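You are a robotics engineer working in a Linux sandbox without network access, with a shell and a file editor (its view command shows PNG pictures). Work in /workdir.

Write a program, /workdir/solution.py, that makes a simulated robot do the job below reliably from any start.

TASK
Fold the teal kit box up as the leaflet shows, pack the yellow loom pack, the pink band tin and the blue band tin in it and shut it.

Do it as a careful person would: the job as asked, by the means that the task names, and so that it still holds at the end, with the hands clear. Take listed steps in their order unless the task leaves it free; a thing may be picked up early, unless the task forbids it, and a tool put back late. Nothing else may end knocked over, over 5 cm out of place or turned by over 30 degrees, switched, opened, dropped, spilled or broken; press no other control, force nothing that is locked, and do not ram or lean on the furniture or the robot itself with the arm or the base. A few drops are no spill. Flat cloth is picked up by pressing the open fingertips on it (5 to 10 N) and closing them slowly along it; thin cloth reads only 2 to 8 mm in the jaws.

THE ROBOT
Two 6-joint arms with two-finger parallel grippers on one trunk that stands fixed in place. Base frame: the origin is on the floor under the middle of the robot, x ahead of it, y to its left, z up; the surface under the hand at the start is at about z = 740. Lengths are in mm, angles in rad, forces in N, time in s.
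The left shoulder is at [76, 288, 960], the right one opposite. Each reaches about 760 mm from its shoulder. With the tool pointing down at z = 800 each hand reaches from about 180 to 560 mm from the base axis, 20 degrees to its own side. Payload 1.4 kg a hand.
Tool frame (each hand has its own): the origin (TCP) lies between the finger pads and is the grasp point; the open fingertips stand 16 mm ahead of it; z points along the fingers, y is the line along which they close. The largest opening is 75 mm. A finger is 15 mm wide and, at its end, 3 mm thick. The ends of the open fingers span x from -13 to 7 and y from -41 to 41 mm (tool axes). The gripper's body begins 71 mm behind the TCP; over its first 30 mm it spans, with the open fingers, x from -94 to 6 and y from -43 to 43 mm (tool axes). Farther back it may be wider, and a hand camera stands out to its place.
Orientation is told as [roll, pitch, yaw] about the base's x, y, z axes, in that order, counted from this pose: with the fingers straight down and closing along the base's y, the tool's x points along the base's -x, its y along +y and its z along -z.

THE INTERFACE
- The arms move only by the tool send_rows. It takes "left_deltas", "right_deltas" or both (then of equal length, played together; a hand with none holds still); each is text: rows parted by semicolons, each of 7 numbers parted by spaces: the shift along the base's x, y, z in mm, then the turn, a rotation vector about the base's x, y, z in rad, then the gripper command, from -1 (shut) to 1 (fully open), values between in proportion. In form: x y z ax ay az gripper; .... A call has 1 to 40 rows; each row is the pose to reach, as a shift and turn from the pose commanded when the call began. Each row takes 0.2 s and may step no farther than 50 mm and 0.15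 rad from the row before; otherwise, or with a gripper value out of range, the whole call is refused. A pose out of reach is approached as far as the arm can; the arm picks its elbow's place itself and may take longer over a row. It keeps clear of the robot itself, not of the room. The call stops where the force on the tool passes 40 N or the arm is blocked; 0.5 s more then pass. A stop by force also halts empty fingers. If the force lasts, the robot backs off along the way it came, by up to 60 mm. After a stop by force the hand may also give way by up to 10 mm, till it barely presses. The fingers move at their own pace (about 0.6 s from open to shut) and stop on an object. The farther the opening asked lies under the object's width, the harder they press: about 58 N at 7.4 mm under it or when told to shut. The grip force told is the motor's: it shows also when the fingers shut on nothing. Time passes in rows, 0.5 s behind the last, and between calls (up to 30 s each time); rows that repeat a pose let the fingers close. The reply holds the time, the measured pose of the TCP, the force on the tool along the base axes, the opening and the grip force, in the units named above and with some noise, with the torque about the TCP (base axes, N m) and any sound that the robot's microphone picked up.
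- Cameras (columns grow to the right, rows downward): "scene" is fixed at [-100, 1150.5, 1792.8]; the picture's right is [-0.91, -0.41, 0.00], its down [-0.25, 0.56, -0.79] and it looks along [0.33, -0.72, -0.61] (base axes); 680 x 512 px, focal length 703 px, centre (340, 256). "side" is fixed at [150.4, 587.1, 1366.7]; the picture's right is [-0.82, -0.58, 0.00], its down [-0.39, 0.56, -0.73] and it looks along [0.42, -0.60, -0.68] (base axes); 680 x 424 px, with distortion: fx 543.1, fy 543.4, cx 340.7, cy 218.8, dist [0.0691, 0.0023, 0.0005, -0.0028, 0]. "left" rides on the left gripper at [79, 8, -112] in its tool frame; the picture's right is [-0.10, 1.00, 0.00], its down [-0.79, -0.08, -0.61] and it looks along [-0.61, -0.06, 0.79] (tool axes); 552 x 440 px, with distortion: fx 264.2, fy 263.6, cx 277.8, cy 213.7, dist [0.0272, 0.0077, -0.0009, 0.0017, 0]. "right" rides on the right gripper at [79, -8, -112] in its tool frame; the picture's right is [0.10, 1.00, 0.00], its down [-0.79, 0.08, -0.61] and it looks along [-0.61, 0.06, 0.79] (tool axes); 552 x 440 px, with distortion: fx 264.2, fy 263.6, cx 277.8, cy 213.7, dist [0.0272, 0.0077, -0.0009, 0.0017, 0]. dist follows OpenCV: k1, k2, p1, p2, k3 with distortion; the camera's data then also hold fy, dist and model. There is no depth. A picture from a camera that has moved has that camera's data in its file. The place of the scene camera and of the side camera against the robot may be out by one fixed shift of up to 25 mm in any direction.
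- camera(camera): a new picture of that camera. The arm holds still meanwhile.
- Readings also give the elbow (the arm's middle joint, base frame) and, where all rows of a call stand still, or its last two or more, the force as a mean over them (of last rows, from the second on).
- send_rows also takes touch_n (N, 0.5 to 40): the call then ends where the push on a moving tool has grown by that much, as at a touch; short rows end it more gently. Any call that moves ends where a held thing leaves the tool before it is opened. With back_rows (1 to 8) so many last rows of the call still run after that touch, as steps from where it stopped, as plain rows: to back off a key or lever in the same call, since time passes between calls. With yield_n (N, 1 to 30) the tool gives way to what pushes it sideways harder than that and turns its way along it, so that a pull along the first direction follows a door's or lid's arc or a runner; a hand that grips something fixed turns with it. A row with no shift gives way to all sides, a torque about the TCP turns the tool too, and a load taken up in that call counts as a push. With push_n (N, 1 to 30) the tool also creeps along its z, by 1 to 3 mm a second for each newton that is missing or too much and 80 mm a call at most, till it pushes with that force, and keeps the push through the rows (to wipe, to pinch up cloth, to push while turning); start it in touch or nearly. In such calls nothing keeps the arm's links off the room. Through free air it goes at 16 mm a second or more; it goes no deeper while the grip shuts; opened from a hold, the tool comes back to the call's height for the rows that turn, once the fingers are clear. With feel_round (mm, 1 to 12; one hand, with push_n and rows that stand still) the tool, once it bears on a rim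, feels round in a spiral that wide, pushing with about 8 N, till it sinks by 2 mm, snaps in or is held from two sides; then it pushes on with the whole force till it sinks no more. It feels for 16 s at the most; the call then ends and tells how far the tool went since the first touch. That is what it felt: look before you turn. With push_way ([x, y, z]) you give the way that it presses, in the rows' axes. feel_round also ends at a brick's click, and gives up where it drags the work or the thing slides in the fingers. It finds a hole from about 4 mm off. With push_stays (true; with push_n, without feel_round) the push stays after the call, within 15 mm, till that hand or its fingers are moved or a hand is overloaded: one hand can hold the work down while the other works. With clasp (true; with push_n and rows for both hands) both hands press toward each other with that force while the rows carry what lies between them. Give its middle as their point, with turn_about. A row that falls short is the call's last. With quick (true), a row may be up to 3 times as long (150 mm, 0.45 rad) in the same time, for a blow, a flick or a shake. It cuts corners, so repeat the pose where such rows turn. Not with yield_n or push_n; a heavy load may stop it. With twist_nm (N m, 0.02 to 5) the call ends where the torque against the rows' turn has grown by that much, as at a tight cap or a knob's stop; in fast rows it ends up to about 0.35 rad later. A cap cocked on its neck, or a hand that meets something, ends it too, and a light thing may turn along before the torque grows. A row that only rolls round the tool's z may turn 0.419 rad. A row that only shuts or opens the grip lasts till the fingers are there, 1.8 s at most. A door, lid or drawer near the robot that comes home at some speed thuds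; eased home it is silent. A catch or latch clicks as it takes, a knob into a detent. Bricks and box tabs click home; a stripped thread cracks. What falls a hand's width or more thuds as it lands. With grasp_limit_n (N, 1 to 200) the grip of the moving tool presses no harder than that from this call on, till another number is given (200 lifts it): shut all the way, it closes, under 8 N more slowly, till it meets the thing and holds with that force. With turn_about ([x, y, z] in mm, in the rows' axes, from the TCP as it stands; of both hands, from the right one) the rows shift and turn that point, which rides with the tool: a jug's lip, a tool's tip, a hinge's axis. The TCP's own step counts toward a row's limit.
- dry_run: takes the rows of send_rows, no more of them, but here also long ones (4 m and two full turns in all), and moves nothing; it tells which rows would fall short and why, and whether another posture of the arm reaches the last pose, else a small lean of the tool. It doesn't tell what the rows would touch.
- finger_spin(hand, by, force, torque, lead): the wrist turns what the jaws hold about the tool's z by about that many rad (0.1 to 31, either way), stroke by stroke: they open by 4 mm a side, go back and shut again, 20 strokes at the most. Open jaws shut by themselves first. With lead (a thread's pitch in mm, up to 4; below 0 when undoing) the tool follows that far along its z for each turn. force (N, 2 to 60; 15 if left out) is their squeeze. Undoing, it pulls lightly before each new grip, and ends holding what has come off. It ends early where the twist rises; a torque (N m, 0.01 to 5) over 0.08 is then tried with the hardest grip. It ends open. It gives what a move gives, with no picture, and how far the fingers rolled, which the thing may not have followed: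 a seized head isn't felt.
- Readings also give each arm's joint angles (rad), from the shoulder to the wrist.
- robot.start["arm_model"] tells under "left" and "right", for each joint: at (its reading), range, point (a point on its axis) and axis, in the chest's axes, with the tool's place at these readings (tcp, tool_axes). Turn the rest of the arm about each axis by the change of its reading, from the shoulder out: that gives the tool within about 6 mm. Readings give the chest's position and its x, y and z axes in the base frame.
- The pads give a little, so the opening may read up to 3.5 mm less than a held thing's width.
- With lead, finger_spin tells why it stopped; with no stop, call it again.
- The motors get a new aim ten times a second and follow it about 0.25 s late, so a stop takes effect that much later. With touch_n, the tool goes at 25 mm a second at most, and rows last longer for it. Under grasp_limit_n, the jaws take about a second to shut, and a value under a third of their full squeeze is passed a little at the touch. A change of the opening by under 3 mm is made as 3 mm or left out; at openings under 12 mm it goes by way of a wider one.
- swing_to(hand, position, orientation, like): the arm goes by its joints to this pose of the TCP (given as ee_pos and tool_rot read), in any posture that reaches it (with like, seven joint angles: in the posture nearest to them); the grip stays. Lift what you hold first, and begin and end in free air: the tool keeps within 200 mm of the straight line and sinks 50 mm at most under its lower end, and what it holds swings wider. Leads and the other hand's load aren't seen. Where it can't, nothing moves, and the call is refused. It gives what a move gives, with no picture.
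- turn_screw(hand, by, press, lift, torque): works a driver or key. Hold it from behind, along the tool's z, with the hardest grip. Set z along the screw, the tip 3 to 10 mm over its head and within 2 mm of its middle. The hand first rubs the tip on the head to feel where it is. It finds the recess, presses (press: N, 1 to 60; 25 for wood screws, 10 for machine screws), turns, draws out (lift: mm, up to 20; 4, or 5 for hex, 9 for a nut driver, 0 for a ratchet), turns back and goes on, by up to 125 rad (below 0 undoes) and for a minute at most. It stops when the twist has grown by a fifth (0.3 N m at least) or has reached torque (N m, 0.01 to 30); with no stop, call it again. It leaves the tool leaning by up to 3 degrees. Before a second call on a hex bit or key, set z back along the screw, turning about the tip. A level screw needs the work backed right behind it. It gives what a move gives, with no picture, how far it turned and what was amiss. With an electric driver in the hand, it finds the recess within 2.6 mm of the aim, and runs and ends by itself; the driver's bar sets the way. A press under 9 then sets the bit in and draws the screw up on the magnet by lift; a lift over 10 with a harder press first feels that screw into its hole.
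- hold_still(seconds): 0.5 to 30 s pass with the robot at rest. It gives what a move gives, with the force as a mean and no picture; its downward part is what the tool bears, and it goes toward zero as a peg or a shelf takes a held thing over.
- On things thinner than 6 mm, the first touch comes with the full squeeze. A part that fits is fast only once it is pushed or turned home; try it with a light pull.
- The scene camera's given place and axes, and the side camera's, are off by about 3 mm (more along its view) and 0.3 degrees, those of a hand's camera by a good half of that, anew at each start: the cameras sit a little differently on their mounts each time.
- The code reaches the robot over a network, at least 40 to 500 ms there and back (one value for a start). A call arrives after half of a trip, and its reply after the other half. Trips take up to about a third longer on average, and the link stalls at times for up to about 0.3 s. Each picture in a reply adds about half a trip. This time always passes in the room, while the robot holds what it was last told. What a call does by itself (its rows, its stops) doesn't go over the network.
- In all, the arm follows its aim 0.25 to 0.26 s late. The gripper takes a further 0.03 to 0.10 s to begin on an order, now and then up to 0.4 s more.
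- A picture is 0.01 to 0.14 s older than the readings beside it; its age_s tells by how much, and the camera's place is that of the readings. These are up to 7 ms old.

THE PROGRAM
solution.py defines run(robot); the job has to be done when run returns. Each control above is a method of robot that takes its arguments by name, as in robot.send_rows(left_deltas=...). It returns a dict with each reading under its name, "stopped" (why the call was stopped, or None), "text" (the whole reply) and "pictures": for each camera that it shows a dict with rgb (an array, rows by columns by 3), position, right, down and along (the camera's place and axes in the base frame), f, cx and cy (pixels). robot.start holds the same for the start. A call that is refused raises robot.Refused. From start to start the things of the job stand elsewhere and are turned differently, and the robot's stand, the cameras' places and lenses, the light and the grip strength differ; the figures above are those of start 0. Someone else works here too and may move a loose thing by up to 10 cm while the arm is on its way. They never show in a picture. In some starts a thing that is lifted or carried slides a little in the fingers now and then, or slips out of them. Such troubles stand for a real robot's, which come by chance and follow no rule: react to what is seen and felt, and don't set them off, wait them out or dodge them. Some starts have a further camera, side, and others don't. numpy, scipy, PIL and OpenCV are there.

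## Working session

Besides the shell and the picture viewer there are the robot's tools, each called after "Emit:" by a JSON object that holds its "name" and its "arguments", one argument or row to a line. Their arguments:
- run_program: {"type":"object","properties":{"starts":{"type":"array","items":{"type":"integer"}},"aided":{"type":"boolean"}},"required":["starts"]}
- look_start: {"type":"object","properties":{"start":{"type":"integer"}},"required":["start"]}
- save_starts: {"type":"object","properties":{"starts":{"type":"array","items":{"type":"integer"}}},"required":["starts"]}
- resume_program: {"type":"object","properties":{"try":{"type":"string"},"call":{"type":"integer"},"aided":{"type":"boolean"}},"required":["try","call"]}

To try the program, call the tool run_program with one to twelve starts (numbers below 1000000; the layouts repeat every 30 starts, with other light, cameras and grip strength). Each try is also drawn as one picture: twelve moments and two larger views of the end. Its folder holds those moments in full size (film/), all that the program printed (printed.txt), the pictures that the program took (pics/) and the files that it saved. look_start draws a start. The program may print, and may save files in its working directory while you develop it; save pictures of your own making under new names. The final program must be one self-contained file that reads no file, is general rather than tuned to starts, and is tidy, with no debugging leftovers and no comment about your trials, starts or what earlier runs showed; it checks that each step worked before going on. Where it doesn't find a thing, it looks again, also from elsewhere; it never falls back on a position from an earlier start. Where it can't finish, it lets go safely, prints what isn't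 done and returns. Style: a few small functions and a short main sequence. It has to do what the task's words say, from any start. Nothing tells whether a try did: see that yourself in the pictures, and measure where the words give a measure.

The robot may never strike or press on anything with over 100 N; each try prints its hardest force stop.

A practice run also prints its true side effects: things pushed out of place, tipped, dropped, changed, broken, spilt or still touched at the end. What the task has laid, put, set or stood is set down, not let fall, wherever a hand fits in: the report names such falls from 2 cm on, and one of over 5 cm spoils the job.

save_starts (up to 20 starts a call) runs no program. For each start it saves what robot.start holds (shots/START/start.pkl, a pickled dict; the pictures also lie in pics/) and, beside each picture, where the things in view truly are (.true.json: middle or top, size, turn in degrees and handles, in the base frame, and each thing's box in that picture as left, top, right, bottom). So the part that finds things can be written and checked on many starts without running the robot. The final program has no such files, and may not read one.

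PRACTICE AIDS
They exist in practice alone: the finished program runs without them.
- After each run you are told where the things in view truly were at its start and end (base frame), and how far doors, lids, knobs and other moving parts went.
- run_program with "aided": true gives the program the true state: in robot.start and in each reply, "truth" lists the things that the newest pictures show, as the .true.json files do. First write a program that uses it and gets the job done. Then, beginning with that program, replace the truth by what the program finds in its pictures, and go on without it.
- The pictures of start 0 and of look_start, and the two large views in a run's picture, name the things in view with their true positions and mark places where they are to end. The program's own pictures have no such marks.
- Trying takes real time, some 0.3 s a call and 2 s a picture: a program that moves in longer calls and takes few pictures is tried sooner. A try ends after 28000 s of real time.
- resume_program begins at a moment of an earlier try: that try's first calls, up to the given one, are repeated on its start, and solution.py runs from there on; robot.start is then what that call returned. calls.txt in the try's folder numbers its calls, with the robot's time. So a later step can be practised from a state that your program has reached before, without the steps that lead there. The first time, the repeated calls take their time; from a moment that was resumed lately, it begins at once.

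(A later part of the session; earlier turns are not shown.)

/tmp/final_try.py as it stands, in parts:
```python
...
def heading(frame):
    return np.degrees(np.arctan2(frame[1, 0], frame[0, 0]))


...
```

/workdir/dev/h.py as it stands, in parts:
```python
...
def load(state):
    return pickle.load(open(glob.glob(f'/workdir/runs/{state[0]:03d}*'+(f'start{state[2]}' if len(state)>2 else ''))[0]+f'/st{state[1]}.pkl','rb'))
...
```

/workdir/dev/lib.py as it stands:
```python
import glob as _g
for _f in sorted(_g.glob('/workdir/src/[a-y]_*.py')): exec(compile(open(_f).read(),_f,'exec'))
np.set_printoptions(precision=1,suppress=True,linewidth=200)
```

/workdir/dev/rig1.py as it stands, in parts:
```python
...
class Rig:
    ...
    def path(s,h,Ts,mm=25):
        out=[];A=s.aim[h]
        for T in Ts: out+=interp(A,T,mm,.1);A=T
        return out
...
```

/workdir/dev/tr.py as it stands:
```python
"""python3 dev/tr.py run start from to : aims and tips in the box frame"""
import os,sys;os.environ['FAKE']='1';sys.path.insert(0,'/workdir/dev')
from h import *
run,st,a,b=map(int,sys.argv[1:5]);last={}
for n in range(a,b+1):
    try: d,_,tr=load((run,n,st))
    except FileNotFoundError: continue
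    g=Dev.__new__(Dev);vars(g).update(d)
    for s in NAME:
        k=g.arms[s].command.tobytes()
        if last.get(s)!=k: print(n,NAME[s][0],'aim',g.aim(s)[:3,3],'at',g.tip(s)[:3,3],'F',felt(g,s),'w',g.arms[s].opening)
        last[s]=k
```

```bash
cd /workdir; grep -n "#7" -A14 runs/141_start249/log.txt | cut -c1-200; echo ---252; grep -n "#1$" -A16 runs/141_start252/log.txt | cut -c1-200; echo ---257; grep -n "Trying" -B6 -A8 runs/141_start257/log.txt | cut -c1-250; echo ---261; grep -n "#1$" -A18 runs/141_start261/log.txt | cut -c1-200; for s in 241 242 243 244 247 248 249 250 252 257 261 264; do echo -n "$s: "; tail -n 2 runs/141_start$s/log.txt | grep -o "{'l': [0-9]*}\| l=[0-9]*\| tf=[0-9]*" | tr '\n' ' '; grep -c "^   F" runs/141_start$s/log.txt; done
```

```text
33:[352] #7
34-[352] > crease_wing -1
35-[361] box [-1. -1.  0.] 1 tilt 0 bw=90 fw=90 lbe=89 llw=5 lwt=95 rbe=89 rfe=89 riw=88 row=90 rwt=91
36-agreeing 248 {'llw': 5} [368] box [1. 2. 0.] 0 tilt 0 bw=90 fw=90 lwt=95 rbe=89 rfe=89 riw=88 row=90 rwt=91
37-Trying to fold the lid's left wing: the fold stands at 5 degrees
38-   at fold_wing:76 check:10
39-agreeing 383 {} [379] box [-0. -0.  0.] 0 tilt 0 bw=90 fw=90 lbe=89 lfe=89 liw=84 llw=5 low=90 lwt=95
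40-agreeing 272 {} [392] box [1. 2. 0.] 0 tilt 0 lfe=89 liw=84 llw=5 low=90 lwt=95 rfe=89 riw=88 rwt=91
41-[406] > crease_wing -1
42-[415] box [-0.  6.  0.] 0 tilt 1 bw=90 fw=89 lbe=89 llw=93 lwt=95 rbe=89 rfe=89 riw=88 row=90 rwt=91
43-[415] #8
44-agreeing 384 {} [422] box [-0. -2.  0.] 0 tilt 0 lfe=89 liw=84 llw=93 lwt=95 rfe=89 riw=88 row=90 rwt=91
45-[438] > crease_wing 1
46-[447] box [-2.  2.  0.] 0 tilt 0 bw=90 fw=89 lbe=89 lfe=89 liw=84 llw=93 low=90 lwt=95 rbe=89 rlw=92 rwt=91
47-[447] #9
---252
6:[63] #1
7-yell 0.95 pink 0.86 blue 0.71 agreeing 349 {} [83] box [ 1. -0.  0.] 0 tilt 0 
8-[85] #2
9-agreeing 332 {} [96] box [1. 0. 0.] 0 tilt 0 
10-agreeing 149 {'bw': 11} [147] box [-3.  3.  0.] -1 tilt 0 llw=46
11-Trying to bend the back wall: the fold stands at 11 degrees
12-   at bend_back_wall:26 check:10
13-agreeing 159 {'bw': 10} [158] box [2. 0. 0.] 0 tilt 0 llw=46
14-agreeing 152 {} [177] box [-1.  4.  0.] -2 tilt 0 rbe=7 rfe=7 row=4
15-agreeing 190 {'bw': 33} [228] box [-1.  1.  0.] 0 tilt 0 bw=33 llw=47
16-[228] #3
17-agreeing 211 {'fw': 17, 'bw': 27} [271] box [2. 0. 0.] 0 tilt 0 bw=28 fw=21 lfe=45 llw=41 rfe=7
18-[271] #4
19-agreeing 225 {'bw': 95} [306] box [ 1. -1.  0.] -1 tilt 0 bw=94 fw=20 lbe=-24 lfe=34 llw=36
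20-[306] #5
21-agreeing 183 {} [327] box [ 0. -1.  0.] 0 tilt 0 bw=91 fw=89 lbe=-24 lfe=35 llw=36
22-agreeing 149 {'rbe': 79} [340] box [ 2. -0.  0.] 0 tilt 0 bw=81 fw=89 lbe=-24 lfe=35 llw=36
---257
51-pink 0.74 [453] > put pink band tin
52-agreeing 115 {} [456] box [1. 1. 0.] 0 tilt 0 bw=89 fw=90 l=-43 lbe=89 lfe=89 liw=85 llw=93 low=90 lwt=94 rwt=94 tf=71
53-agreeing 148 {} [469] box [-1. -0.  0.] 0 tilt 0 bw=89 fw=90 l=-44 llw=90 lwt=94 rbe=89 riw=85 rlw=92 row=90 rwt=94 tf=71
54-pink 0.64 in box at [-40.2   2.4] 88 [469] #12
55-agreeing 262 {} [472] box [-1.  1.  0.] 0 tilt 0 bw=89 fw=90 l=-44 lwt=94 rbe=89 rfe=89 riw=85 rlw=92 row=90 rwt=94 tf=71
56-[472] > take blue band tin
57:blue 0.7 Trying to pack the blue band tin: the blue band tin is not between the fingers
58-   at pack:92 take:117
59-agreeing 383 {} [500] box [-2.  1.  0.] 0 tilt 0 bw=89 fw=90 l=-44 lbe=89 lfe=89 liw=85 llw=90 low=90 lwt=94 rlw=92 tf=71
60-agreeing 260 {} [511] box [-0.  2.  0.] 0 tilt 0 bw=89 fw=90 l=-44 lwt=94 rbe=89 rfe=89 riw=85 rlw=92 row=90 rwt=94 tf=71
61-[511] > take blue band tin
62-blue 0.71 blue 0.68 [531] > put blue band tin
63-agreeing 181 {} [534] box [0. 2. 0.] -1 tilt 0 bw=89 fw=90 l=-44 lwt=94 rbe=89 rfe=89 riw=85 rlw=92 row=90 rwt=94 tf=71
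64-agreeing 161 {} [547] box [1. 3. 0.] -1 tilt 0 bw=89 fw=90 l=-44 llw=90 lwt=94 rbe=89 riw=85 rlw=92 row=90 rwt=94 tf=71
65-blue 0.77 in box at [51.9  4.3] 88 [547] #13
---261
6:[63] #1
7-yell 0.94 pink 0.77 blue 0.69 [68] #2
8-agreeing 327 {} [79] box [1. 0. 0.] 0 tilt 0 
9-agreeing 324 {} [90] box [1. 0. 0.] -1 tilt 0 
10-Trying to bend the back wall: a flap did not come off the table
11-   at bend_back_wall:25 start_back_wall:59 flip:43
12-agreeing 315 {'bw': 0} [157] box [-0.  1.  0.] 0 tilt 0 
13-agreeing 315 {} [176] box [0. 0. 0.] 0 tilt 0 
14-agreeing 315 {} [187] box [-1.  0.  0.] 0 tilt 0 
15-agreeing 270 {'bw': 34} [238] box [-0. -0.  0.] 0 tilt 0 bw=33 llw=47
16-[238] #3
17-agreeing 263 {'fw': 21, 'bw': 22} [281] box [2. 0. 0.] 0 tilt 0 bw=24 fw=21 lfe=45 llw=39
18-[281] #4
19-agreeing 277 {'bw': 96} [314] box [-1. -0.  0.] -1 tilt 0 bw=94 fw=21 l=3 lbe=-23 lfe=33 llw=37
20-[314] #5
21-agreeing 176 {} [335] box [1. 1. 0.] -1 tilt 0 bw=91 fw=89 lbe=-23 lfe=34 llw=37
22-agreeing 139 {'rbe': 85} [348] box [3. 1. 0.] -1 tilt 0 bw=84 fw=89 lbe=-23 lfe=34 llw=37
23-[354] > raise_side 1
24-[366] > pinch_side 1
241: {'l': 89}  l=90  tf=89 {'l': 89}  l=91  tf=88 0
242: {'l': 95}  l=91  tf=88 {'l': 95}  l=91  tf=88 0
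243: {'l': 96}  l=91  tf=88 {'l': 91}  l=91  tf=88 0
244: {'l': 89}  l=91  tf=88 {'l': 90}  l=91  tf=88 0
247: {'l': 96}  l=91  tf=88 {'l': 84}  l=91  tf=88 0
248: {'l': 97}  l=91  tf=88 {'l': 95}  l=91  tf=88 0
249: {'l': 95}  l=91  tf=88 {'l': 96}  l=91  tf=88 0
250: {'l': 97}  l=91  tf=88 {'l': 95}  l=91  tf=88 0
252: {'l': 91}  l=91  tf=88 {'l': 91}  l=91  tf=88 0
257: {'l': 84}  l=91  tf=88 {'l': 95}  l=91  tf=88 0
261: {'l': 95}  l=91  tf=88 {'l': 95}  l=91  tf=88 0
264: {'l': 95}  l=91  tf=88 {'l': 95}  l=91  tf=88 0
```

```bash
cd /workdir && python3 dev/pm.py 141:252:96 141:252:147 141:252:177 141:252:228 141:257:474 141:257:513; python3 dev/tr.py 141 252 96 147; sed -n 1,7p runs/141_start252/log.txt | cut -c1-200
```

```text
96 l aim [ 76.   1. 165.] at [ 76.4   0.8 165. ] F [-0.   0.1 -0.2] w 0.0
96 r aim [ 92.5 -10.1  72.5] at [ 93.4 -10.5  70.8] F [ 0.3 -0.1  0.6] w 0.0
98 r aim [ 58.  120.   16.2] at [ 58.  121.3  17.9] F [-0.4  0.2 -0.4] w 64.1
100 r aim [ 58.  120.    4.2] at [ 59.8 117.5   3.3] F [ -0.3   0.1 -15.7] w 64.1
102 l aim [101.7 173.7  52.7] at [103.1 172.6  52.4] F [-0.2 -0.2  0. ] w 54.9
104 l aim [101.7 173.7  14.7] at [102.8 174.6  13.4] F [-0.1  0.   0.5] w 54.9
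106 l aim [ 99.7 173.7   1.7] at [100.9 174.5   4.8] F [-0.5 -0.  -3. ] w 54.9
108 l aim [ 91.4 173.7   4.8] at [ 88.7 174.5   6.1] F [-8.8  0.1 -2.2] w 55.6
108 r aim [ 58.3 120.    4.2] at [ 57.4 117.2   3.4] F [ -4.3   0.  -17.8] w 64.0
110 l aim [ 85.4 173.7  26.7] at [ 86.9 174.4  18.4] F [-8.4 -0.5 -0.5] w 55.6
110 r aim [ 58.3 120.    4.2] at [ 57.7 117.1   3.3] F [ -4.    0.1 -17.8] w 64.0
112 l aim [ 91.7 173.7  24.7] at [ 92.1 174.   23.1] F [-0.  -0.1  0.6] w 54.9
112 r aim [ 58.3 120.    4.2] at [ 60.  117.6   3.2] F [ -0.3   0.2 -15.7] w 64.0
114 l aim [101.7 173.7  14.7] at [102.4 174.3  14.6] F [-0.1 -0.1  0. ] w 54.9
116 l aim [ 99.7 173.7   1.7] at [100.6 173.7   5.3] F [-0.4  0.1 -3.3] w 54.9
118 l aim [ 90.8 173.7   5.3] at [ 88.7 172.6   5.9] F [-6.7  0.3 -2.2] w 55.4
118 r aim [ 59.2 120.    4.2] at [ 58.8 117.1   3. ] F [ -3.3   0.1 -17.4] w 64.0
120 l aim [ 85.4 173.7  27.2] at [ 85.3 172.2  21.1] F [-6.3 -0.4 -0.4] w 55.4
120 r aim [ 59.2 120.    4.2] at [ 59.1 117.    2.9] F [ -3.3   0.2 -17.3] w 64.0
122 l aim [ 63.2 173.7  35.6] at [ 64.4 172.1  37. ] F [-2.5  0.4 -0.8] w 55.0
122 r aim [ 59.2 120.    4.2] at [ 60.1 117.    2.9] F [ -0.9   0.1 -15.9] w 64.0
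124 l aim [ 77.2 158.   20. ] at [ 78.5 157.   18.4] F [ 0.1 -0.1  0.4] w 1.0
124 r aim [ 59.2 120.    4.2] at [ 60.5 117.5   3. ] F [ -0.3   0.2 -15.5] w 64.0
126 r aim [ 74.5 120.   68.9] at [ 74.3 119.   66.9] F [ 0.3 -0.   0.5] w 64.1
128 r aim [256.9 -45.1 170. ] at [256.5 -45.2 169.8] F [ 0.1 -0.1  0.1] w 64.1
130 l aim [ 77.2 118.6  71.4] at [ 77.8 117.9  70.7] F [-0.1  0.4 -0. ] w 1.7
132 r aim [60.  -5.  16.2] at [61.5 -4.8 16.1] F [-0.  -0.2 -0.5] w 64.1
134 r aim [60.  -5.   4.2] at [62.8 -7.4  4.5] F [ -1.1   0.4 -18.6] w 64.1
136 l aim [ 77.2  70.7 108.2] at [ 88.3  76.  109.9] F [-1.7 -5.5  1.3] w 1.1
138 l aim [ 77.2 119.4  83.8] at [ 85.3 114.8  78.5] F [-1.2  0.3  0.2] w 1.1
140 l aim [106.9  89.4 117. ] at [107.1  90.3 116.1] F [-0.1 -0.6  0.9] w 50.4
142 r aim [75.4 -5.  68.9] at [74.9 -6.8 67.2] F [0.4 0.  0.7] w 64.1
144 r aim [254.4 -88.9 170. ] at [254.8 -88.4 171. ] F [ 0.   0.1 -0.7] w 64.1
146 l aim [ 77.6 -34.7 165. ] at [ 78.  -34.9 165.3] F [-0.1  0.2 -0.3] w 0.0
[0] #0
calibrated -1 9 2.2
calibrated 1 9 1.6
agreeing 333 {} [63] box [-1.  7.  0.] 0 tilt 0 
still [ 1.4 -0.3  0. ]
[63] #1
yell 0.95 pink 0.86 blue 0.71 agreeing 349 {} [83] box [ 1. -0.  0.] 0 tilt 0 
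```

View /workdir/pics/a.png

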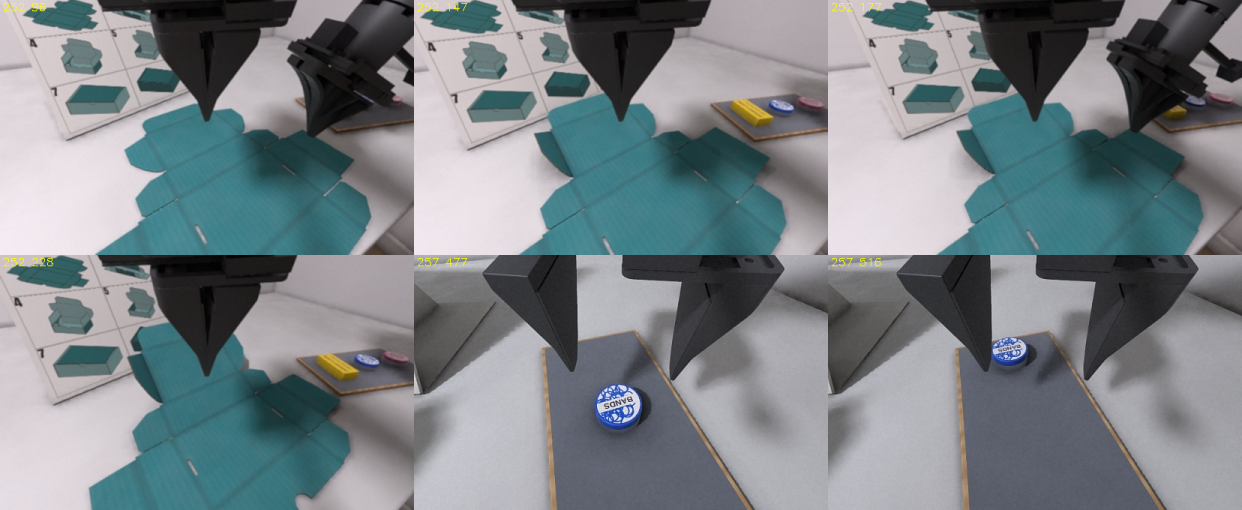

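```bash
cd /workdir && cat dev/bx.py; python3 - <<'E'
import os,sys;os.environ['FAKE']='1';sys.path.insert(0,'/workdir/dev')
from h import *
for st,ns in ((252,(83,96,124,128,130,132,146,147,158,177,226,228)),(261,(68,79,90,157,176,187))):
  for n in ns:
    d,_,tr=load((141,n,st));B=d['box'];print(st,n,B[:2,3],round(heading(B)+90),d['station'][:2,3] if d['station'] is not None else '',tr['teal kit box']['centre'],tr['teal kit box']['yaw'])
E
python3 dev/tr.py 141 261 90 146
```

```text
"""python3 dev/bx.py run start from to : the estimated and true box pose whenever it changes"""
import os,sys;os.environ['FAKE']='1';sys.path.insert(0,'/workdir/dev')
from h import *
run,st,a,b=map(int,sys.argv[1:5]);last=None
for n in range(a,b+1):
    try: d,_,tr=load((run,n,st))
    except FileNotFoundError: continue
    B=d['box'];t=tr['teal kit box'];k=(*B[:2,3].round(1),round(heading(B)+90,1),*t['centre'][:2],t['yaw']+90)
    if k!=last: print(n,'est',*k[:3],'true',*k[3:])
    last=k
252 83 [373.6  92.3] 3  [380.0, 93.0, 741.0] -87.0
252 96 [331.1 111.5] 5 [385.  93.] [338.0, 112.0, 741.0] -84.0
252 124 [330.9 112.7] 5 [385.  93.] [338.0, 112.0, 741.0] -84.0
252 128 [330.9 112.7] 5 [385.  93.] [338.0, 112.0, 741.0] -84.0
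252 130 [381.   92.7] 4 [385.  93.] [338.0, 112.0, 741.0] -84.0
252 132 [381.   92.7] 4 [385.  93.] [338.0, 112.0, 741.0] -84.0
252 146 [381.   92.7] 4 [385.  93.] [338.0, 112.0, 741.0] -84.0
252 147 [339.4 100.6] 8 [385.  93.] [348.0, 105.0, 741.0] -83.0
252 158 [341.1 105.4] 7 [385.  93.] [348.0, 105.0, 741.0] -83.0
252 177 [325.3 120.4] 8 [385.  93.] [335.0, 123.0, 741.0] -83.0
90 l aim [ 70.6   4.5 165. ] at [ 70.7   5.4 165. ] F [ 0.2 -0.1  0.1] w 0.0
90 r aim [127.8  12.3  72.2] at [129.1  10.   68.9] F [0.  0.3 0.7] w 0.0
92 r aim [58.  87.2 16.2] at [58.5 87.1 16.7] F [-0.2 -0.  -0.2] w 64.4
94 r aim [58.  87.2  4.2] at [60.9 86.1  3.5] F [ -0.9   0.2 -13.7] w 64.4
96 l aim [101.7 173.7  52.7] at [101.9 175.7  52.4] F [0.1 0.  0.2] w 54.7
98 l aim [101.7 173.7  14.7] at [101.4 174.5  14. ] F [0.1 0.3 0.3] w 54.7
100 l aim [ 99.7 173.7   1.7] at [100.  174.4   3.7] F [-0.   0.2 -2.8] w 54.7
102 l aim [ 90.6 173.7   3.7] at [ 88.7 176.1   4.1] F [-8.6  0.1 -2. ] w 55.4
102 r aim [59.1 87.2  4.2] at [60.  84.7  3.4] F [ -4.3   0.1 -16.1] w 64.4
104 l aim [ 85.4 173.7  25.5] at [ 41.1 166.2  18.2] F [-0.6 -0.1  1.3] w 54.7
104 r aim [59.1 87.2  4.2] at [60.  85.1  3.3] F [ -4.    0.1 -15.8] w 64.3
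106 l aim [ 91.7 173.7  24.7] at [ 91.2 172.9  23.1] F [0.2 0.3 0.6] w 54.7
106 r aim [59.1 87.2  4.2] at [61.8 86.4  3.2] F [ -0.5  -0.1 -13.5] w 64.3
108 l aim [101.7 173.7  14.7] at [101.6 175.1  16.8] F [ 0.  -0.1 -0.8] w 54.7
110 l aim [ 99.7 173.7   1.7] at [100.2 174.5   3.8] F [-0.  -0.1 -2.8] w 54.7
112 l aim [ 93.2 173.7   3.8] at [ 88.7 174.8   4.5] F [-6.2 -0.2 -2.1] w 55.4
112 r aim [57.7 87.2  4.2] at [58.6 85.3  3.3] F [ -3.2  -0.  -15.4] w 64.3
114 l aim [ 85.4 173.7  25.7] at [ 51.2 168.6  21.1] F [-1.   0.1  0.8] w 54.7
114 r aim [57.7 87.2  4.2] at [58.8 85.7  3.3] F [ -3.   -0.1 -15.3] w 64.3
116 l aim [ 63.2 173.7  34.1] at [ 53.3 173.9  32.6] F [ 0.2 -0.1  0.4] w 54.7
116 r aim [57.7 87.2  4.2] at [59.9 86.5  3.5] F [ -1.2   0.  -14. ] w 64.3
118 l aim [ 77.2 158.   20. ] at [ 76.3 156.3  18.3] F [0.3 0.3 0.6] w 0.0
118 r aim [57.7 87.2  4.2] at [60.5 86.9  3.1] F [ -0.4  -0.1 -13.5] w 64.3
120 l aim [101.7 173.7  52.7] at [101.2 173.6  51.8] F [0.1 0.  0.4] w 55.3
122 l aim [101.7 173.7  14.7] at [102.  174.1  14.9] F [-0.1 -0.1 -0. ] w 55.3
124 l aim [ 99.7 173.7   1.7] at [100.3 173.8   3.7] F [-0.2  0.1 -2.8] w 55.2
126 l aim [ 96.3 173.7   3.7] at [ 88.7 175.8   4.7] F [-9.7 -0.3 -2. ] w 56.0
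126 r aim [53.  87.2  4.2] at [53.6 85.2  3.5] F [ -5.2   0.  -16.8] w 64.3
128 l aim [ 85.4 173.7  25.6] at [ 78.5 186.7  17.9] F [-8.6 -2.1 -0.4] w 55.9
128 r aim [53.  87.2  4.2] at [53.8 86.4  3.6] F [ -4.9   0.1 -16.4] w 64.3
130 l aim [ 91.7 173.7  24.7] at [ 92.1 173.7  20.8] F [0.1 0.  1.5] w 55.3
130 r aim [53.  87.2  4.2] at [56.3 87.7  3.2] F [ -0.7  -0.  -13.6] w 64.3
132 l aim [101.7 173.7  14.7] at [101.9 175.6  16.1] F [-0.  -0.5 -0.4] w 55.3
134 l aim [ 99.7 173.7   1.7] at [100.4 173.    3.6] F [-0.2  0.1 -2.8] w 55.2
136 l aim [100.5 173.7   3.6] at [ 88.7 173.5   5. ] F [-7.1 -0.2 -2.1] w 55.9
136 r aim [44.2 87.2  4.2] at [45.6 86.7  3.3] F [ -4.2   0.  -16.2] w 64.3
138 l aim [ 85.4 173.7  25.5] at [ 73.6 181.9  19.9] F [-6.2 -1.3 -0.4] w 55.7
138 r aim [44.2 87.2  4.2] at [46.  88.2  3.6] F [ -4.   -0.1 -16. ] w 64.3
140 l aim [ 63.2 173.7  33.9] at [ 54.3 172.5  30.9] F [ 0.  -0.2  0.9] w 55.3
140 r aim [44.2 87.2  4.2] at [46.8 89.   3.6] F [ -1.   -0.2 -14. ] w 64.3
142 l aim [ 77.2 158.   20. ] at [ 76.4 156.   19.3] F [0.1 0.1 0.2] w 0.0
142 r aim [44.2 87.2  4.2] at [47.7 88.7  3.1] F [ -0.6  -0.1 -13.6] w 64.3
144 l aim [ 81.9 158.  129.8] at [ 80.8 158.9 128.5] F [0.3 0.1 0.5] w 18.1
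146 r aim [ 71.2  81.1 120.5] at [ 72.2  81.2 117.6] F [-0.2  0.1  0.6] w 72.9Traceback (most recent call last):
  File "<stdin>", line 5, in <module>
  File "/workdir/dev/h.py", line 49, in load
    return pickle.load(open(glob.glob(f'/workdir/runs/{state[0]:03d}*'+(f'start{state[2]}' if len(state)>2 else ''))[0]+f'/st{state[1]}.pkl','rb'))
                       ~~~~^^^^^^^^^^^^^^^^^^^^^^^^^^^^^^^^^^^^^^^^^^^^^^^^^^^^^^^^^^^^^^^^^^^^^^^^^^^^^^^^^^^^^^^^^^^^^^^^^^^^^^^^^^^^^^^^^^^^^^^
FileNotFoundError: [Errno 2] No such file or directory: '/workdir/runs/141_start252/st226.pkl'
```

```bash
cd /workdir && ls pics | head -50; python3 - <<'E'
import cv2,glob
im=cv2.imread('/workdir/start0/pics/000_side.png');print(im.shape)
im=cv2.imread(sorted(glob.glob('/workdir/runs/140_start221/pics/000_s*.png'))[0]);print(im.shape)
E
ls runs/140_start221/pics | head
```

```text
a.png
b.png
m.png
(424, 680, 3)
(512, 680, 3)
000_left.json
000_left.png
000_right.json
000_right.png
000_scene.json
000_scene.png
000_side.json
000_side.png
006_left.json
006_left.png
```

```bash
cd /workdir && python3 - <<'E'
import cv2,glob
im=cv2.imread('/workdir/start0/pics/000_side.png')
cv2.imwrite('/workdir/pics/a.png',cv2.resize(im[0:330,0:340],None,fx=3,fy=3,interpolation=cv2.INTER_CUBIC))
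E
```

```text
(no output)
```

View /workdir/pics/a.png

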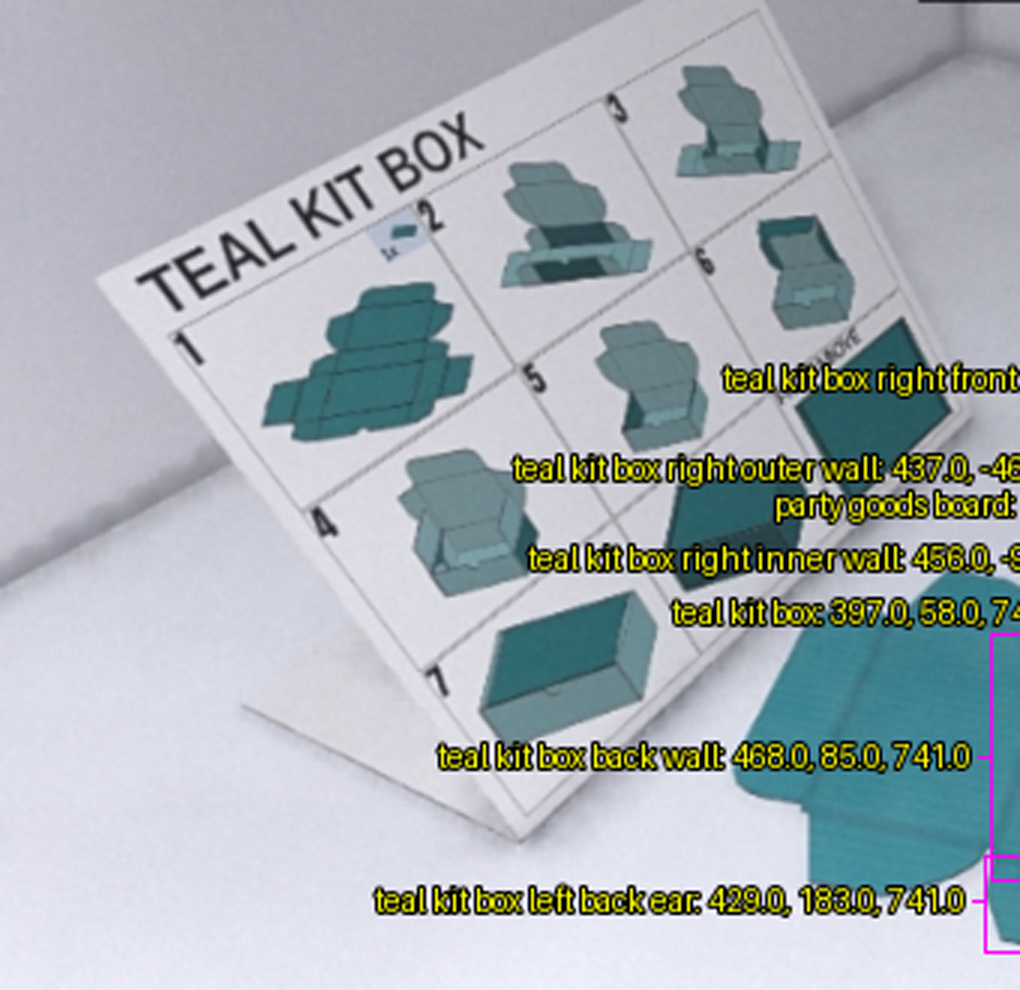

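Emit:
{"name": "run_program", "arguments": {
  "starts": [283,285,286,288,289,295,291,284,297,275,276,270],
  "aided": true
}}

```text
start 283: the program ran to its end; ended at 840 s after 666 calls; force stops 0; side effects: none; picture: runs/142_start283/film.png
truly, at the start (base frame, mm): teal kit box middle [280.0, 148.0, 741.0], turned -106.0 degrees; yellow loom pack middle [472.0, -222.0, 758.0], turned -112.0 degrees; teal kit box inside top [284.0, 147.0, 742.0], turned -106.0 degrees; pink band tin middle [333.0, -166.0, 757.0], turned -112.0 degrees; blue band tin middle [402.0, -194.0, 757.0], turned -112.0 degrees; teal kit box right outer wall middle [250.0, 41.0, 741.0], turned to -0.0 degrees (shut 90.0, open 0.0); teal kit box right wall top middle [242.0, 15.0, 741.0], turned to -0.0 degrees (shut 90.0, open 0.0); teal kit box right back ear middle [323.0, 26.0, 741.0], turned to 0.0 degrees (shut 90.0, open 0.0); teal kit box right front ear middle [180.0, 67.0, 741.0], turned to -0.0 degrees (shut 90.0, open 0.0); teal kit box back wall middle [353.0, 127.0, 741.0], turned to -0.0 degrees (shut 90.0, open 0.0); party goods board middle [402.0, -194.0, 744.0], turned -112.0 degrees; teal kit box front wall middle [207.0, 168.0, 741.0], turned to 0.0 degrees (shut 90.0, open 0.0); teal kit box right inner wall middle [235.0, -11.0, 741.0], turned to -0.0 degrees (shut 90.0, open 0.0); teal kit box right lid wing middle [401.0, 14.0, 741.0], turned to 0.0 degrees (shut 90.0, open 0.0); teal kit box lid middle [425.0, 106.0, 741.0], turned to -0.0 degrees (shut 90.0, open 0.0); teal kit box left outer wall middle [311.0, 254.0, 741.0], turned to -0.0 degrees (shut 90.0, open 0.0)
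truly, at the end (base frame, mm): teal kit box middle [409.0, 58.0, 741.0], turned -94.0 degrees; yellow loom pack middle [404.0, 59.0, 752.0], turned 177.0 degrees; teal kit box inside top [413.0, 58.0, 742.0], turned -94.0 degrees; pink band tin middle [407.0, 103.0, 751.0], turned 22.0 degrees; blue band tin middle [408.0, 8.0, 751.0], turned 4.0 degrees; party goods board middle [402.0, -194.0, 744.0], turned -112.0 degrees; teal kit box right wall top middle [404.0, -25.0, 791.0], turned to 88.0 degrees (shut 90.0, open 0.0); teal kit box left wall top middle [415.0, 142.0, 791.0], turned to 92.1 degrees (shut 90.0, open 0.0); teal kit box left front ear middle [385.0, 143.0, 765.0], turned to 89.4 degrees (shut 90.0, open 0.0); teal kit box right outer wall middle [404.0, -28.0, 766.0], turned to 89.5 degrees (shut 90.0, open 0.0); teal kit box right inner wall middle [404.0, -23.0, 767.0], turned to 91.2 degrees (shut 90.0, open 0.0); teal kit box right lid wing middle [404.0, -17.0, 771.0], turned to 96.6 degrees (shut 90.0, open 0.0); teal kit box left outer wall middle [415.0, 144.0, 766.0], turned to 89.5 degrees (shut 90.0, open 0.0); teal kit box left inner wall middle [414.0, 139.0, 767.0], turned to 87.1 degrees (shut 90.0, open 0.0); teal kit box left lid wing middle [413.0, 134.0, 771.0], turned to 93.3 degrees (shut 90.0, open 0.0); teal kit box right back ear middle [432.0, -27.0, 764.0], turned to 89.4 degrees (shut 90.0, open 0.0)
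truly, parts that move: teal kit box right outer wall turns from 90 (shut) to 0 (open) degrees: -0 at the start, -0 to 90.6 on the way, 89.5 at the end; teal kit box right wall top turns from 90 (shut) to 0 (open) degrees: -0 at the start, -0.4 to 89.9 on the way, 88 at the end; teal kit box right back ear turns from 90 (shut) to 0 (open) degrees: 0 at the start, -33.6 to 172 on the way, 89.4 at the end; teal kit box right front ear turns from 90 (shut) to 0 (open) degrees: -0 at the start, -0 to 172 on the way, 89.4 at the end; teal kit box back wall turns from 90 (shut) to 0 (open) degrees: -0 at the start, -0 to 155.5 on the way, 91.2 at the end; teal kit box front wall turns from 90 (shut) to 0 (open) degrees: 0 at the start, -0.1 to 91.5 on the way, 89.3 at the end; teal kit box right inner wall turns from 90 (shut) to 0 (open) degrees: -0 at the start, -0 to 116.2 on the way, 91.2 at the end; teal kit box right lid wing turns from 90 (shut) to 0 (open) degrees: 0 at the start, -0.1 to 172 on the way, 96.6 at the end
finished
Trying to fold and lock the right side: a move would fall short
at make_side:64 pinch_side:99
Trying to fold and lock the right side: a move would fall short
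at make_side:64 pinch_side:99

start 285: the program ran to its end; ended at 855 s after 582 calls; force stops 0; side effects: none; picture: runs/142_start285/film.png
truly, at the start (base frame, mm): teal kit box middle [307.0, 38.0, 741.0], turned -106.0 degrees; yellow loom pack middle [382.0, -238.0, 758.0], turned -12.0 degrees; teal kit box inside top [311.0, 37.0, 742.0], turned -106.0 degrees; pink band tin middle [352.0, -385.0, 757.0], turned -12.0 degrees; blue band tin middle [367.0, -311.0, 757.0], turned -12.0 degrees; teal kit box right outer wall middle [277.0, -69.0, 741.0], turned to -0.0 degrees (shut 90.0, open 0.0); teal kit box front wall middle [234.0, 59.0, 741.0], turned to 0.0 degrees (shut 90.0, open 0.0); teal kit box right front ear middle [207.0, -43.0, 741.0], turned to -0.0 degrees (shut 90.0, open 0.0); teal kit box right wall top middle [269.0, -95.0, 741.0], turned to -0.0 degrees (shut 90.0, open 0.0); teal kit box back wall middle [380.0, 18.0, 741.0], turned to -0.0 degrees (shut 90.0, open 0.0); teal kit box right back ear middle [350.0, -83.0, 741.0], turned to 0.0 degrees (shut 90.0, open 0.0); teal kit box right inner wall middle [262.0, -121.0, 741.0], turned to -0.0 degrees (shut 90.0, open 0.0); teal kit box left outer wall middle [337.0, 145.0, 741.0], turned to -0.0 degrees (shut 90.0, open 0.0); teal kit box left front ear middle [264.0, 160.0, 741.0], turned to -0.0 degrees (shut 90.0, open 0.0); teal kit box lid middle [452.0, -3.0, 741.0], turned to -0.0 degrees (shut 90.0, open 0.0); teal kit box right lid wing middle [428.0, -95.0, 741.0], turned to 0.0 degrees (shut 90.0, open 0.0)
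truly, at the end (base frame, mm): teal kit box middle [395.0, 53.0, 741.0], turned -94.0 degrees; yellow loom pack middle [389.0, 51.0, 752.0], turned -3.0 degrees; teal kit box inside top [399.0, 53.0, 742.0], turned -94.0 degrees; pink band tin middle [395.0, 91.0, 751.0], turned 136.0 degrees; blue band tin middle [395.0, 6.0, 751.0], turned 104.0 degrees; party goods board middle [367.0, -311.0, 744.0], turned -12.0 degrees; teal kit box right wall top middle [389.0, -30.0, 791.0], turned to 94.4 degrees (shut 90.0, open 0.0); teal kit box left wall top middle [400.0, 137.0, 791.0], turned to 95.0 degrees (shut 90.0, open 0.0); teal kit box left front ear middle [371.0, 139.0, 765.0], turned to 89.4 degrees (shut 90.0, open 0.0); teal kit box right outer wall middle [389.0, -32.0, 766.0], turned to 89.5 degrees (shut 90.0, open 0.0); teal kit box right inner wall middle [390.0, -27.0, 766.0], turned to 84.8 degrees (shut 90.0, open 0.0); teal kit box right lid wing middle [389.0, -23.0, 771.0], turned to 92.5 degrees (shut 90.0, open 0.0); teal kit box left outer wall middle [401.0, 139.0, 766.0], turned to 89.5 degrees (shut 90.0, open 0.0); teal kit box left inner wall middle [400.0, 134.0, 766.0], turned to 84.1 degrees (shut 90.0, open 0.0); teal kit box left lid wing middle [399.0, 129.0, 771.0], turned to 94.3 degrees (shut 90.0, open 0.0); teal kit box right back ear middle [418.0, -32.0, 764.0], turned to 89.5 degrees (shut 90.0, open 0.0)
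truly, parts that move: teal kit box right outer wall turns from 90 (shut) to 0 (open) degrees: -0 at the start, -0.1 to 90.5 on the way, 89.5 at the end; teal kit box front wall turns from 90 (shut) to 0 (open) degrees: 0 at the start, 0 to 90.8 on the way, 89.4 at the end; teal kit box right front ear turns from 90 (shut) to 0 (open) degrees: -0 at the start, -0 to 172 on the way, 89.4 at the end; teal kit box right wall top turns from 90 (shut) to 0 (open) degrees: -0 at the start, -0.4 to 101 on the way, 94.4 at the end; teal kit box back wall turns from 90 (shut) to 0 (open) degrees: -0 at the start, -0 to 159.5 on the way, 91.1 at the end; teal kit box right back ear turns from 90 (shut) to 0 (open) degrees: 0 at the start, -51.2 to 172 on the way, 89.5 at the end; teal kit box right inner wall turns from 90 (shut) to 0 (open) degrees: -0 at the start, -0 to 101.9 on the way, 84.8 at the end; teal kit box left outer wall turns from 90 (shut) to 0 (open) degrees: -0 at the start, -0 to 90.5 on the way, 89.5 at the end
finished

start 286: the program ran to its end; ended at 906 s after 680 calls; force stops 0; side effects: none; picture: runs/142_start286/film.png
truly, at the start (base frame, mm): teal kit box middle [335.0, 74.0, 741.0], turned -56.0 degrees; yellow loom pack middle [287.0, -222.0, 758.0], turned 34.0 degrees; teal kit box inside top [338.0, 77.0, 742.0], turned -56.0 degrees; pink band tin middle [370.0, -347.0, 757.0], turned 34.0 degrees; blue band tin middle [328.0, -285.0, 757.0], turned 34.0 degrees; teal kit box front wall middle [272.0, 32.0, 741.0], turned to 0.0 degrees (shut 90.0, open 0.0); teal kit box left front ear middle [214.0, 120.0, 741.0], turned to -0.0 degrees (shut 90.0, open 0.0); teal kit box right front ear middle [332.0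, -55.0, 741.0], turned to -0.0 degrees (shut 90.0, open 0.0); teal kit box left outer wall middle [273.0, 166.0, 741.0], turned to -0.0 degrees (shut 90.0, open 0.0); teal kit box right outer wall middle [396.0, -18.0, 741.0], turned to -0.0 degrees (shut 90.0, open 0.0); party goods board middle [328.0, -285.0, 744.0], turned 34.0 degrees; teal kit box left wall top middle [257.0, 189.0, 741.0], turned to -0.0 degrees (shut 90.0, open 0.0); teal kit box back wall middle [398.0, 117.0, 741.0], turned to -0.0 degrees (shut 90.0, open 0.0); teal kit box right wall top middle [412.0, -40.0, 741.0], turned to -0.0 degrees (shut 90.0, open 0.0); teal kit box left inner wall middle [243.0, 211.0, 741.0], turned to -0.0 degrees (shut 90.0, open 0.0); teal kit box right inner wall middle [427.0, -63.0, 741.0], turned to -0.0 degrees (shut 90.0, open 0.0)
truly, at the end (base frame, mm): teal kit box middle [395.0, 60.0, 741.0], turned -92.0 degrees; yellow loom pack middle [390.0, 60.0, 752.0], turned -1.0 degrees; teal kit box inside top [399.0, 60.0, 742.0], turned -92.0 degrees; pink band tin middle [390.0, 102.0, 751.0], turned -177.0 degrees; blue band tin middle [390.0, 13.0, 751.0], turned -175.0 degrees; party goods board middle [329.0, -285.0, 744.0], turned 34.0 degrees; teal kit box right wall top middle [392.0, -24.0, 791.0], turned to 94.6 degrees (shut 90.0, open 0.0); teal kit box left wall top middle [398.0, 144.0, 791.0], turned to 93.3 degrees (shut 90.0, open 0.0); teal kit box left front ear middle [369.0, 145.0, 765.0], turned to 89.4 degrees (shut 90.0, open 0.0); teal kit box right front ear middle [362.0, -22.0, 765.0], turned to 89.4 degrees (shut 90.0, open 0.0); teal kit box right outer wall middle [392.0, -26.0, 766.0], turned to 89.5 degrees (shut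 90.0, open 0.0); teal kit box left outer wall middle [398.0, 146.0, 766.0], turned to 89.5 degrees (shut 90.0, open 0.0); teal kit box right inner wall middle [392.0, -21.0, 766.0], turned to 84.6 degrees (shut 90.0, open 0.0); teal kit box left inner wall middle [398.0, 141.0, 766.0], turned to 85.9 degrees (shut 90.0, open 0.0); teal kit box left lid wing middle [397.0, 136.0, 771.0], turned to 93.8 degrees (shut 90.0, open 0.0); teal kit box right lid wing middle [391.0, -15.0, 771.0], turned to 97.0 degrees (shut 90.0, open 0.0)
truly, parts that move: teal kit box front wall turns from 90 (shut) to 0 (open) degrees: 0 at the start, 0 to 93.9 on the way, 89.3 at the end; teal kit box left front ear turns from 90 (shut) to 0 (open) degrees: -0 at the start, -0 to 172 on the way, 89.4 at the end; teal kit box right front ear turns from 90 (shut) to 0 (open) degrees: -0 at the start, -0 to 172 on the way, 89.4 at the end; teal kit box left outer wall turns from 90 (shut) to 0 (open) degrees: -0 at the start, -0 to 90.5 on the way, 89.5 at the end; teal kit box right outer wall turns from 90 (shut) to 0 (open) degrees: -0 at the start, -0 to 90.6 on the way, 89.5 at the end; teal kit box left wall top turns from 90 (shut) to 0 (open) degrees: -0 at the start, -0.2 to 100.4 on the way, 93.3 at the end; teal kit box back wall turns from 90 (shut) to 0 (open) degrees: -0 at the start, -0 to 161.8 on the way, 91.2 at the end; teal kit box right wall top turns from 90 (shut) to 0 (open) degrees: -0 at the start, -0.4 to 103.1 on the way, 94.6 at the end
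finished
at pack:92 take:117

start 288: the program ran to its end; ended at 753 s after 614 calls; force stops 0; side effects: none; picture: runs/142_start288/film.png
truly, at the start (base frame, mm): teal kit box middle [318.0, 115.0, 741.0], turned -107.0 degrees; yellow loom pack middle [420.0, -313.0, 758.0], turned -121.0 degrees; teal kit box inside top [322.0, 114.0, 742.0], turned -107.0 degrees; pink band tin middle [291.0, -236.0, 757.0], turned -121.0 degrees; blue band tin middle [355.0, -275.0, 757.0], turned -121.0 degrees; teal kit box right front ear middle [216.0, 37.0, 741.0], turned to -0.0 degrees (shut 90.0, open 0.0); teal kit box front wall middle [246.0, 138.0, 741.0], turned to 0.0 degrees (shut 90.0, open 0.0); teal kit box right outer wall middle [285.0, 9.0, 741.0], turned to -0.0 degrees (shut 90.0, open 0.0); teal kit box right wall top middle [277.0, -17.0, 741.0], turned to -0.0 degrees (shut 90.0, open 0.0); teal kit box right inner wall middle [270.0, -42.0, 741.0], turned to -0.0 degrees (shut 90.0, open 0.0); teal kit box right back ear middle [358.0, -7.0, 741.0], turned to 0.0 degrees (shut 90.0, open 0.0); teal kit box back wall middle [391.0, 93.0, 741.0], turned to -0.0 degrees (shut 90.0, open 0.0); party goods board middle [355.0, -275.0, 744.0], turned -121.0 degrees; teal kit box left front ear middle [278.0, 238.0, 741.0], turned to -0.0 degrees (shut 90.0, open 0.0); teal kit box left outer wall middle [351.0, 222.0, 741.0], turned to -0.0 degrees (shut 90.0, open 0.0); teal kit box right lid wing middle [436.0, -21.0, 741.0], turned to 0.0 degrees (shut 90.0, open 0.0)
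truly, at the end (base frame, mm): teal kit box middle [393.0, 57.0, 741.0], turned -93.0 degrees; yellow loom pack middle [386.0, 59.0, 752.0], turned 178.0 degrees; teal kit box inside top [397.0, 57.0, 742.0], turned -93.0 degrees; pink band tin middle [390.0, 104.0, 751.0], turned 28.0 degrees; blue band tin middle [391.0, 11.0, 751.0], turned 12.0 degrees; party goods board middle [355.0, -275.0, 744.0], turned -121.0 degrees; teal kit box right wall top middle [389.0, -27.0, 791.0], turned to 91.6 degrees (shut 90.0, open 0.0); teal kit box left wall top middle [397.0, 140.0, 791.0], turned to 95.2 degrees (shut 90.0, open 0.0); teal kit box left front ear middle [368.0, 142.0, 765.0], turned to 89.4 degrees (shut 90.0, open 0.0); teal kit box right outer wall middle [389.0, -29.0, 766.0], turned to 89.5 degrees (shut 90.0, open 0.0); teal kit box left outer wall middle [398.0, 143.0, 766.0], turned to 89.5 degrees (shut 90.0, open 0.0); teal kit box right inner wall middle [389.0, -24.0, 767.0], turned to 87.6 degrees (shut 90.0, open 0.0); teal kit box right lid wing middle [388.0, -20.0, 771.0], turned to 91.3 degrees (shut 90.0, open 0.0); teal kit box left lid wing middle [396.0, 133.0, 771.0], turned to 92.2 degrees (shut 90.0, open 0.0); teal kit box left inner wall middle [397.0, 138.0, 766.0], turned to 84.0 degrees (shut 90.0, open 0.0); teal kit box left back ear middle [426.0, 139.0, 764.0], turned to 89.5 degrees (shut 90.0, open 0.0)
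truly, parts that move: teal kit box right front ear turns from 90 (shut) to 0 (open) degrees: -0 at the start, -0 to 172 on the way, 89.4 at the end; teal kit box front wall turns from 90 (shut) to 0 (open) degrees: 0 at the start, 0 to 91.4 on the way, 89.3 at the end; teal kit box right outer wall turns from 90 (shut) to 0 (open) degrees: -0 at the start, -0 to 90.6 on the way, 89.5 at the end; teal kit box right wall top turns from 90 (shut) to 0 (open) degrees: -0 at the start, -0.4 to 100.9 on the way, 91.6 at the end; teal kit box right inner wall turns from 90 (shut) to 0 (open) degrees: -0 at the start, -0 to 103.5 on the way, 87.6 at the end; teal kit box right back ear turns from 90 (shut) to 0 (open) degrees: 0 at the start, -47.7 to 172 on the way, 89.4 at the end; teal kit box back wall turns from 90 (shut) to 0 (open) degrees: -0 at the start, -0 to 158.8 on the way, 91.2 at the end; teal kit box left front ear turns from 90 (shut) to 0 (open) degrees: -0 at the start, -0 to 172 on the way, 89.4 at the end
finished

start 289: the program ran to its end; ended at 795 s after 640 calls; force stops 0; side effects: none; picture: runs/142_start289/film.png
truly, at the start (base frame, mm): teal kit box middle [334.0, 22.0, 741.0], turned -115.0 degrees; yellow loom pack middle [396.0, -427.0, 758.0], turned 152.0 degrees; teal kit box inside top [338.0, 20.0, 742.0], turned -115.0 degrees; pink band tin middle [467.0, -295.0, 757.0], turned 152.0 degrees; blue band tin middle [432.0, -361.0, 757.0], turned 152.0 degrees; teal kit box right front ear middle [223.0, -43.0, 741.0], turned to -0.0 degrees (shut 90.0, open 0.0); teal kit box right outer wall middle [288.0, -79.0, 741.0], turned to -0.0 degrees (shut 90.0, open 0.0); teal kit box front wall middle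 [265.0, 54.0, 741.0], turned to 0.0 degrees (shut 90.0, open 0.0); teal kit box right wall top middle [277.0, -104.0, 741.0], turned to -0.0 degrees (shut 90.0, open 0.0); teal kit box right inner wall middle [265.0, -128.0, 741.0], turned to -0.0 degrees (shut 90.0, open 0.0); teal kit box right back ear middle [358.0, -105.0, 741.0], turned to 0.0 degrees (shut 90.0, open 0.0); teal kit box back wall middle [403.0, -10.0, 741.0], turned to -0.0 degrees (shut 90.0, open 0.0); teal kit box left front ear middle [311.0, 149.0, 741.0], turned to -0.0 degrees (shut 90.0, open 0.0); teal kit box left outer wall middle [381.0, 123.0, 741.0], turned to -0.0 degrees (shut 90.0, open 0.0); teal kit box right lid wing middle [433.0, -129.0, 741.0], turned to 0.0 degrees (shut 90.0, open 0.0); teal kit box lid middle [471.0, -41.0, 741.0], turned to -0.0 degrees (shut 90.0, open 0.0)
truly, at the end (base frame, mm): teal kit box middle [401.0, 52.0, 741.0], turned -93.0 degrees; yellow loom pack middle [396.0, 50.0, 752.0], turned 179.0 degrees; teal kit box inside top [405.0, 52.0, 742.0], turned -93.0 degrees; pink band tin middle [397.0, 95.0, 751.0], turned -73.0 degrees; blue band tin middle [399.0, 2.0, 751.0], turned -60.0 degrees; teal kit box right wall top middle [396.0, -32.0, 791.0], turned to 93.0 degrees (shut 90.0, open 0.0); teal kit box left wall top middle [405.0, 136.0, 791.0], turned to 95.1 degrees (shut 90.0, open 0.0); teal kit box right front ear middle [367.0, -30.0, 765.0], turned to 89.4 degrees (shut 90.0, open 0.0); teal kit box left front ear middle [375.0, 137.0, 765.0], turned to 89.4 degrees (shut 90.0, open 0.0); teal kit box right outer wall middle [396.0, -34.0, 766.0], turned to 89.5 degrees (shut 90.0, open 0.0); teal kit box right inner wall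 middle [396.0, -29.0, 766.0], turned to 86.1 degrees (shut 90.0, open 0.0); teal kit box right lid wing middle [396.0, -24.0, 771.0], turned to 92.8 degrees (shut 90.0, open 0.0); teal kit box left outer wall middle [405.0, 138.0, 766.0], turned to 89.5 degrees (shut 90.0, open 0.0); teal kit box left inner wall middle [405.0, 133.0, 766.0], turned to 84.0 degrees (shut 90.0, open 0.0); teal kit box left lid wing middle [403.0, 129.0, 771.0], turned to 93.1 degrees (shut 90.0, open 0.0); teal kit box right back ear middle [425.0, -33.0, 764.0], turned to 89.4 degrees (shut 90.0, open 0.0)
truly, parts that move: teal kit box right front ear turns from 90 (shut) to 0 (open) degrees: -0 at the start, -0 to 172 on the way, 89.4 at the end; teal kit box right outer wall turns from 90 (shut) to 0 (open) degrees: -0 at the start, -0.7 to 90.5 on the way, 89.5 at the end; teal kit box front wall turns from 90 (shut) to 0 (open) degrees: 0 at the start, 0 to 92 on the way, 89.3 at the end; teal kit box right wall top turns from 90 (shut) to 0 (open) degrees: -0 at the start, -0.3 to 100.5 on the way, 93 at the end; teal kit box right inner wall turns from 90 (shut) to 0 (open) degrees: -0 at the start, -0 to 102.9 on the way, 86.1 at the end; teal kit box right back ear turns from 90 (shut) to 0 (open) degrees: 0 at the start, -69.4 to 171.3 on the way, 89.4 at the end; teal kit box back wall turns from 90 (shut) to 0 (open) degrees: -0 at the start, -0 to 164.6 on the way, 91.2 at the end; teal kit box left front ear turns from 90 (shut) to 0 (open) degrees: -0 at the start, -0 to 172 on the way, 89.4 at the end
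finished
Trying to fold and lock the right side: a back ear did not come round
at make_side:56 fold_back_ear:26

start 295: the program ran to its end; ended at 884 s after 646 calls; force stops 0; side effects: kit box lid is still touched; kit box flap is still touched; kit box right dust is still touched; picture: runs/142_start295/film.png
truly, at the start (base frame, mm): teal kit box middle [395.0, 170.0, 741.0], turned -123.0 degrees; yellow loom pack middle [384.0, -311.0, 758.0], turned 134.0 degrees; teal kit box inside top [399.0, 168.0, 742.0], turned -123.0 degrees; pink band tin middle [492.0, -206.0, 757.0], turned 134.0 degrees; blue band tin middle [438.0, -258.0, 757.0], turned 134.0 degrees; party goods board middle [438.0, -258.0, 744.0], turned 134.0 degrees; teal kit box right front ear middle [276.0, 123.0, 741.0], turned to -0.0 degrees (shut 90.0, open 0.0); teal kit box right inner wall middle [305.0, 32.0, 741.0], turned to -0.0 degrees (shut 90.0, open 0.0); teal kit box right wall top middle [320.0, 55.0, 741.0], turned to -0.0 degrees (shut 90.0, open 0.0); teal kit box right outer wall middle [335.0, 77.0, 741.0], turned to -0.0 degrees (shut 90.0, open 0.0); teal kit box right lid wing middle [471.0, 7.0, 741.0], turned to 0.0 degrees (shut 90.0, open 0.0); teal kit box right back ear middle [400.0, 42.0, 741.0], turned to 0.0 degrees (shut 90.0, open 0.0); teal kit box front wall middle [332.0, 212.0, 741.0], turned to 0.0 degrees (shut 90.0, open 0.0); teal kit box back wall middle [459.0, 129.0, 741.0], turned to -0.0 degrees (shut 90.0, open 0.0); teal kit box lid middle [522.0, 88.0, 741.0], turned to -0.0 degrees (shut 90.0, open 0.0); teal kit box left front ear middle [391.0, 299.0, 741.0], turned to -0.0 degrees (shut 90.0, open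 0.0)
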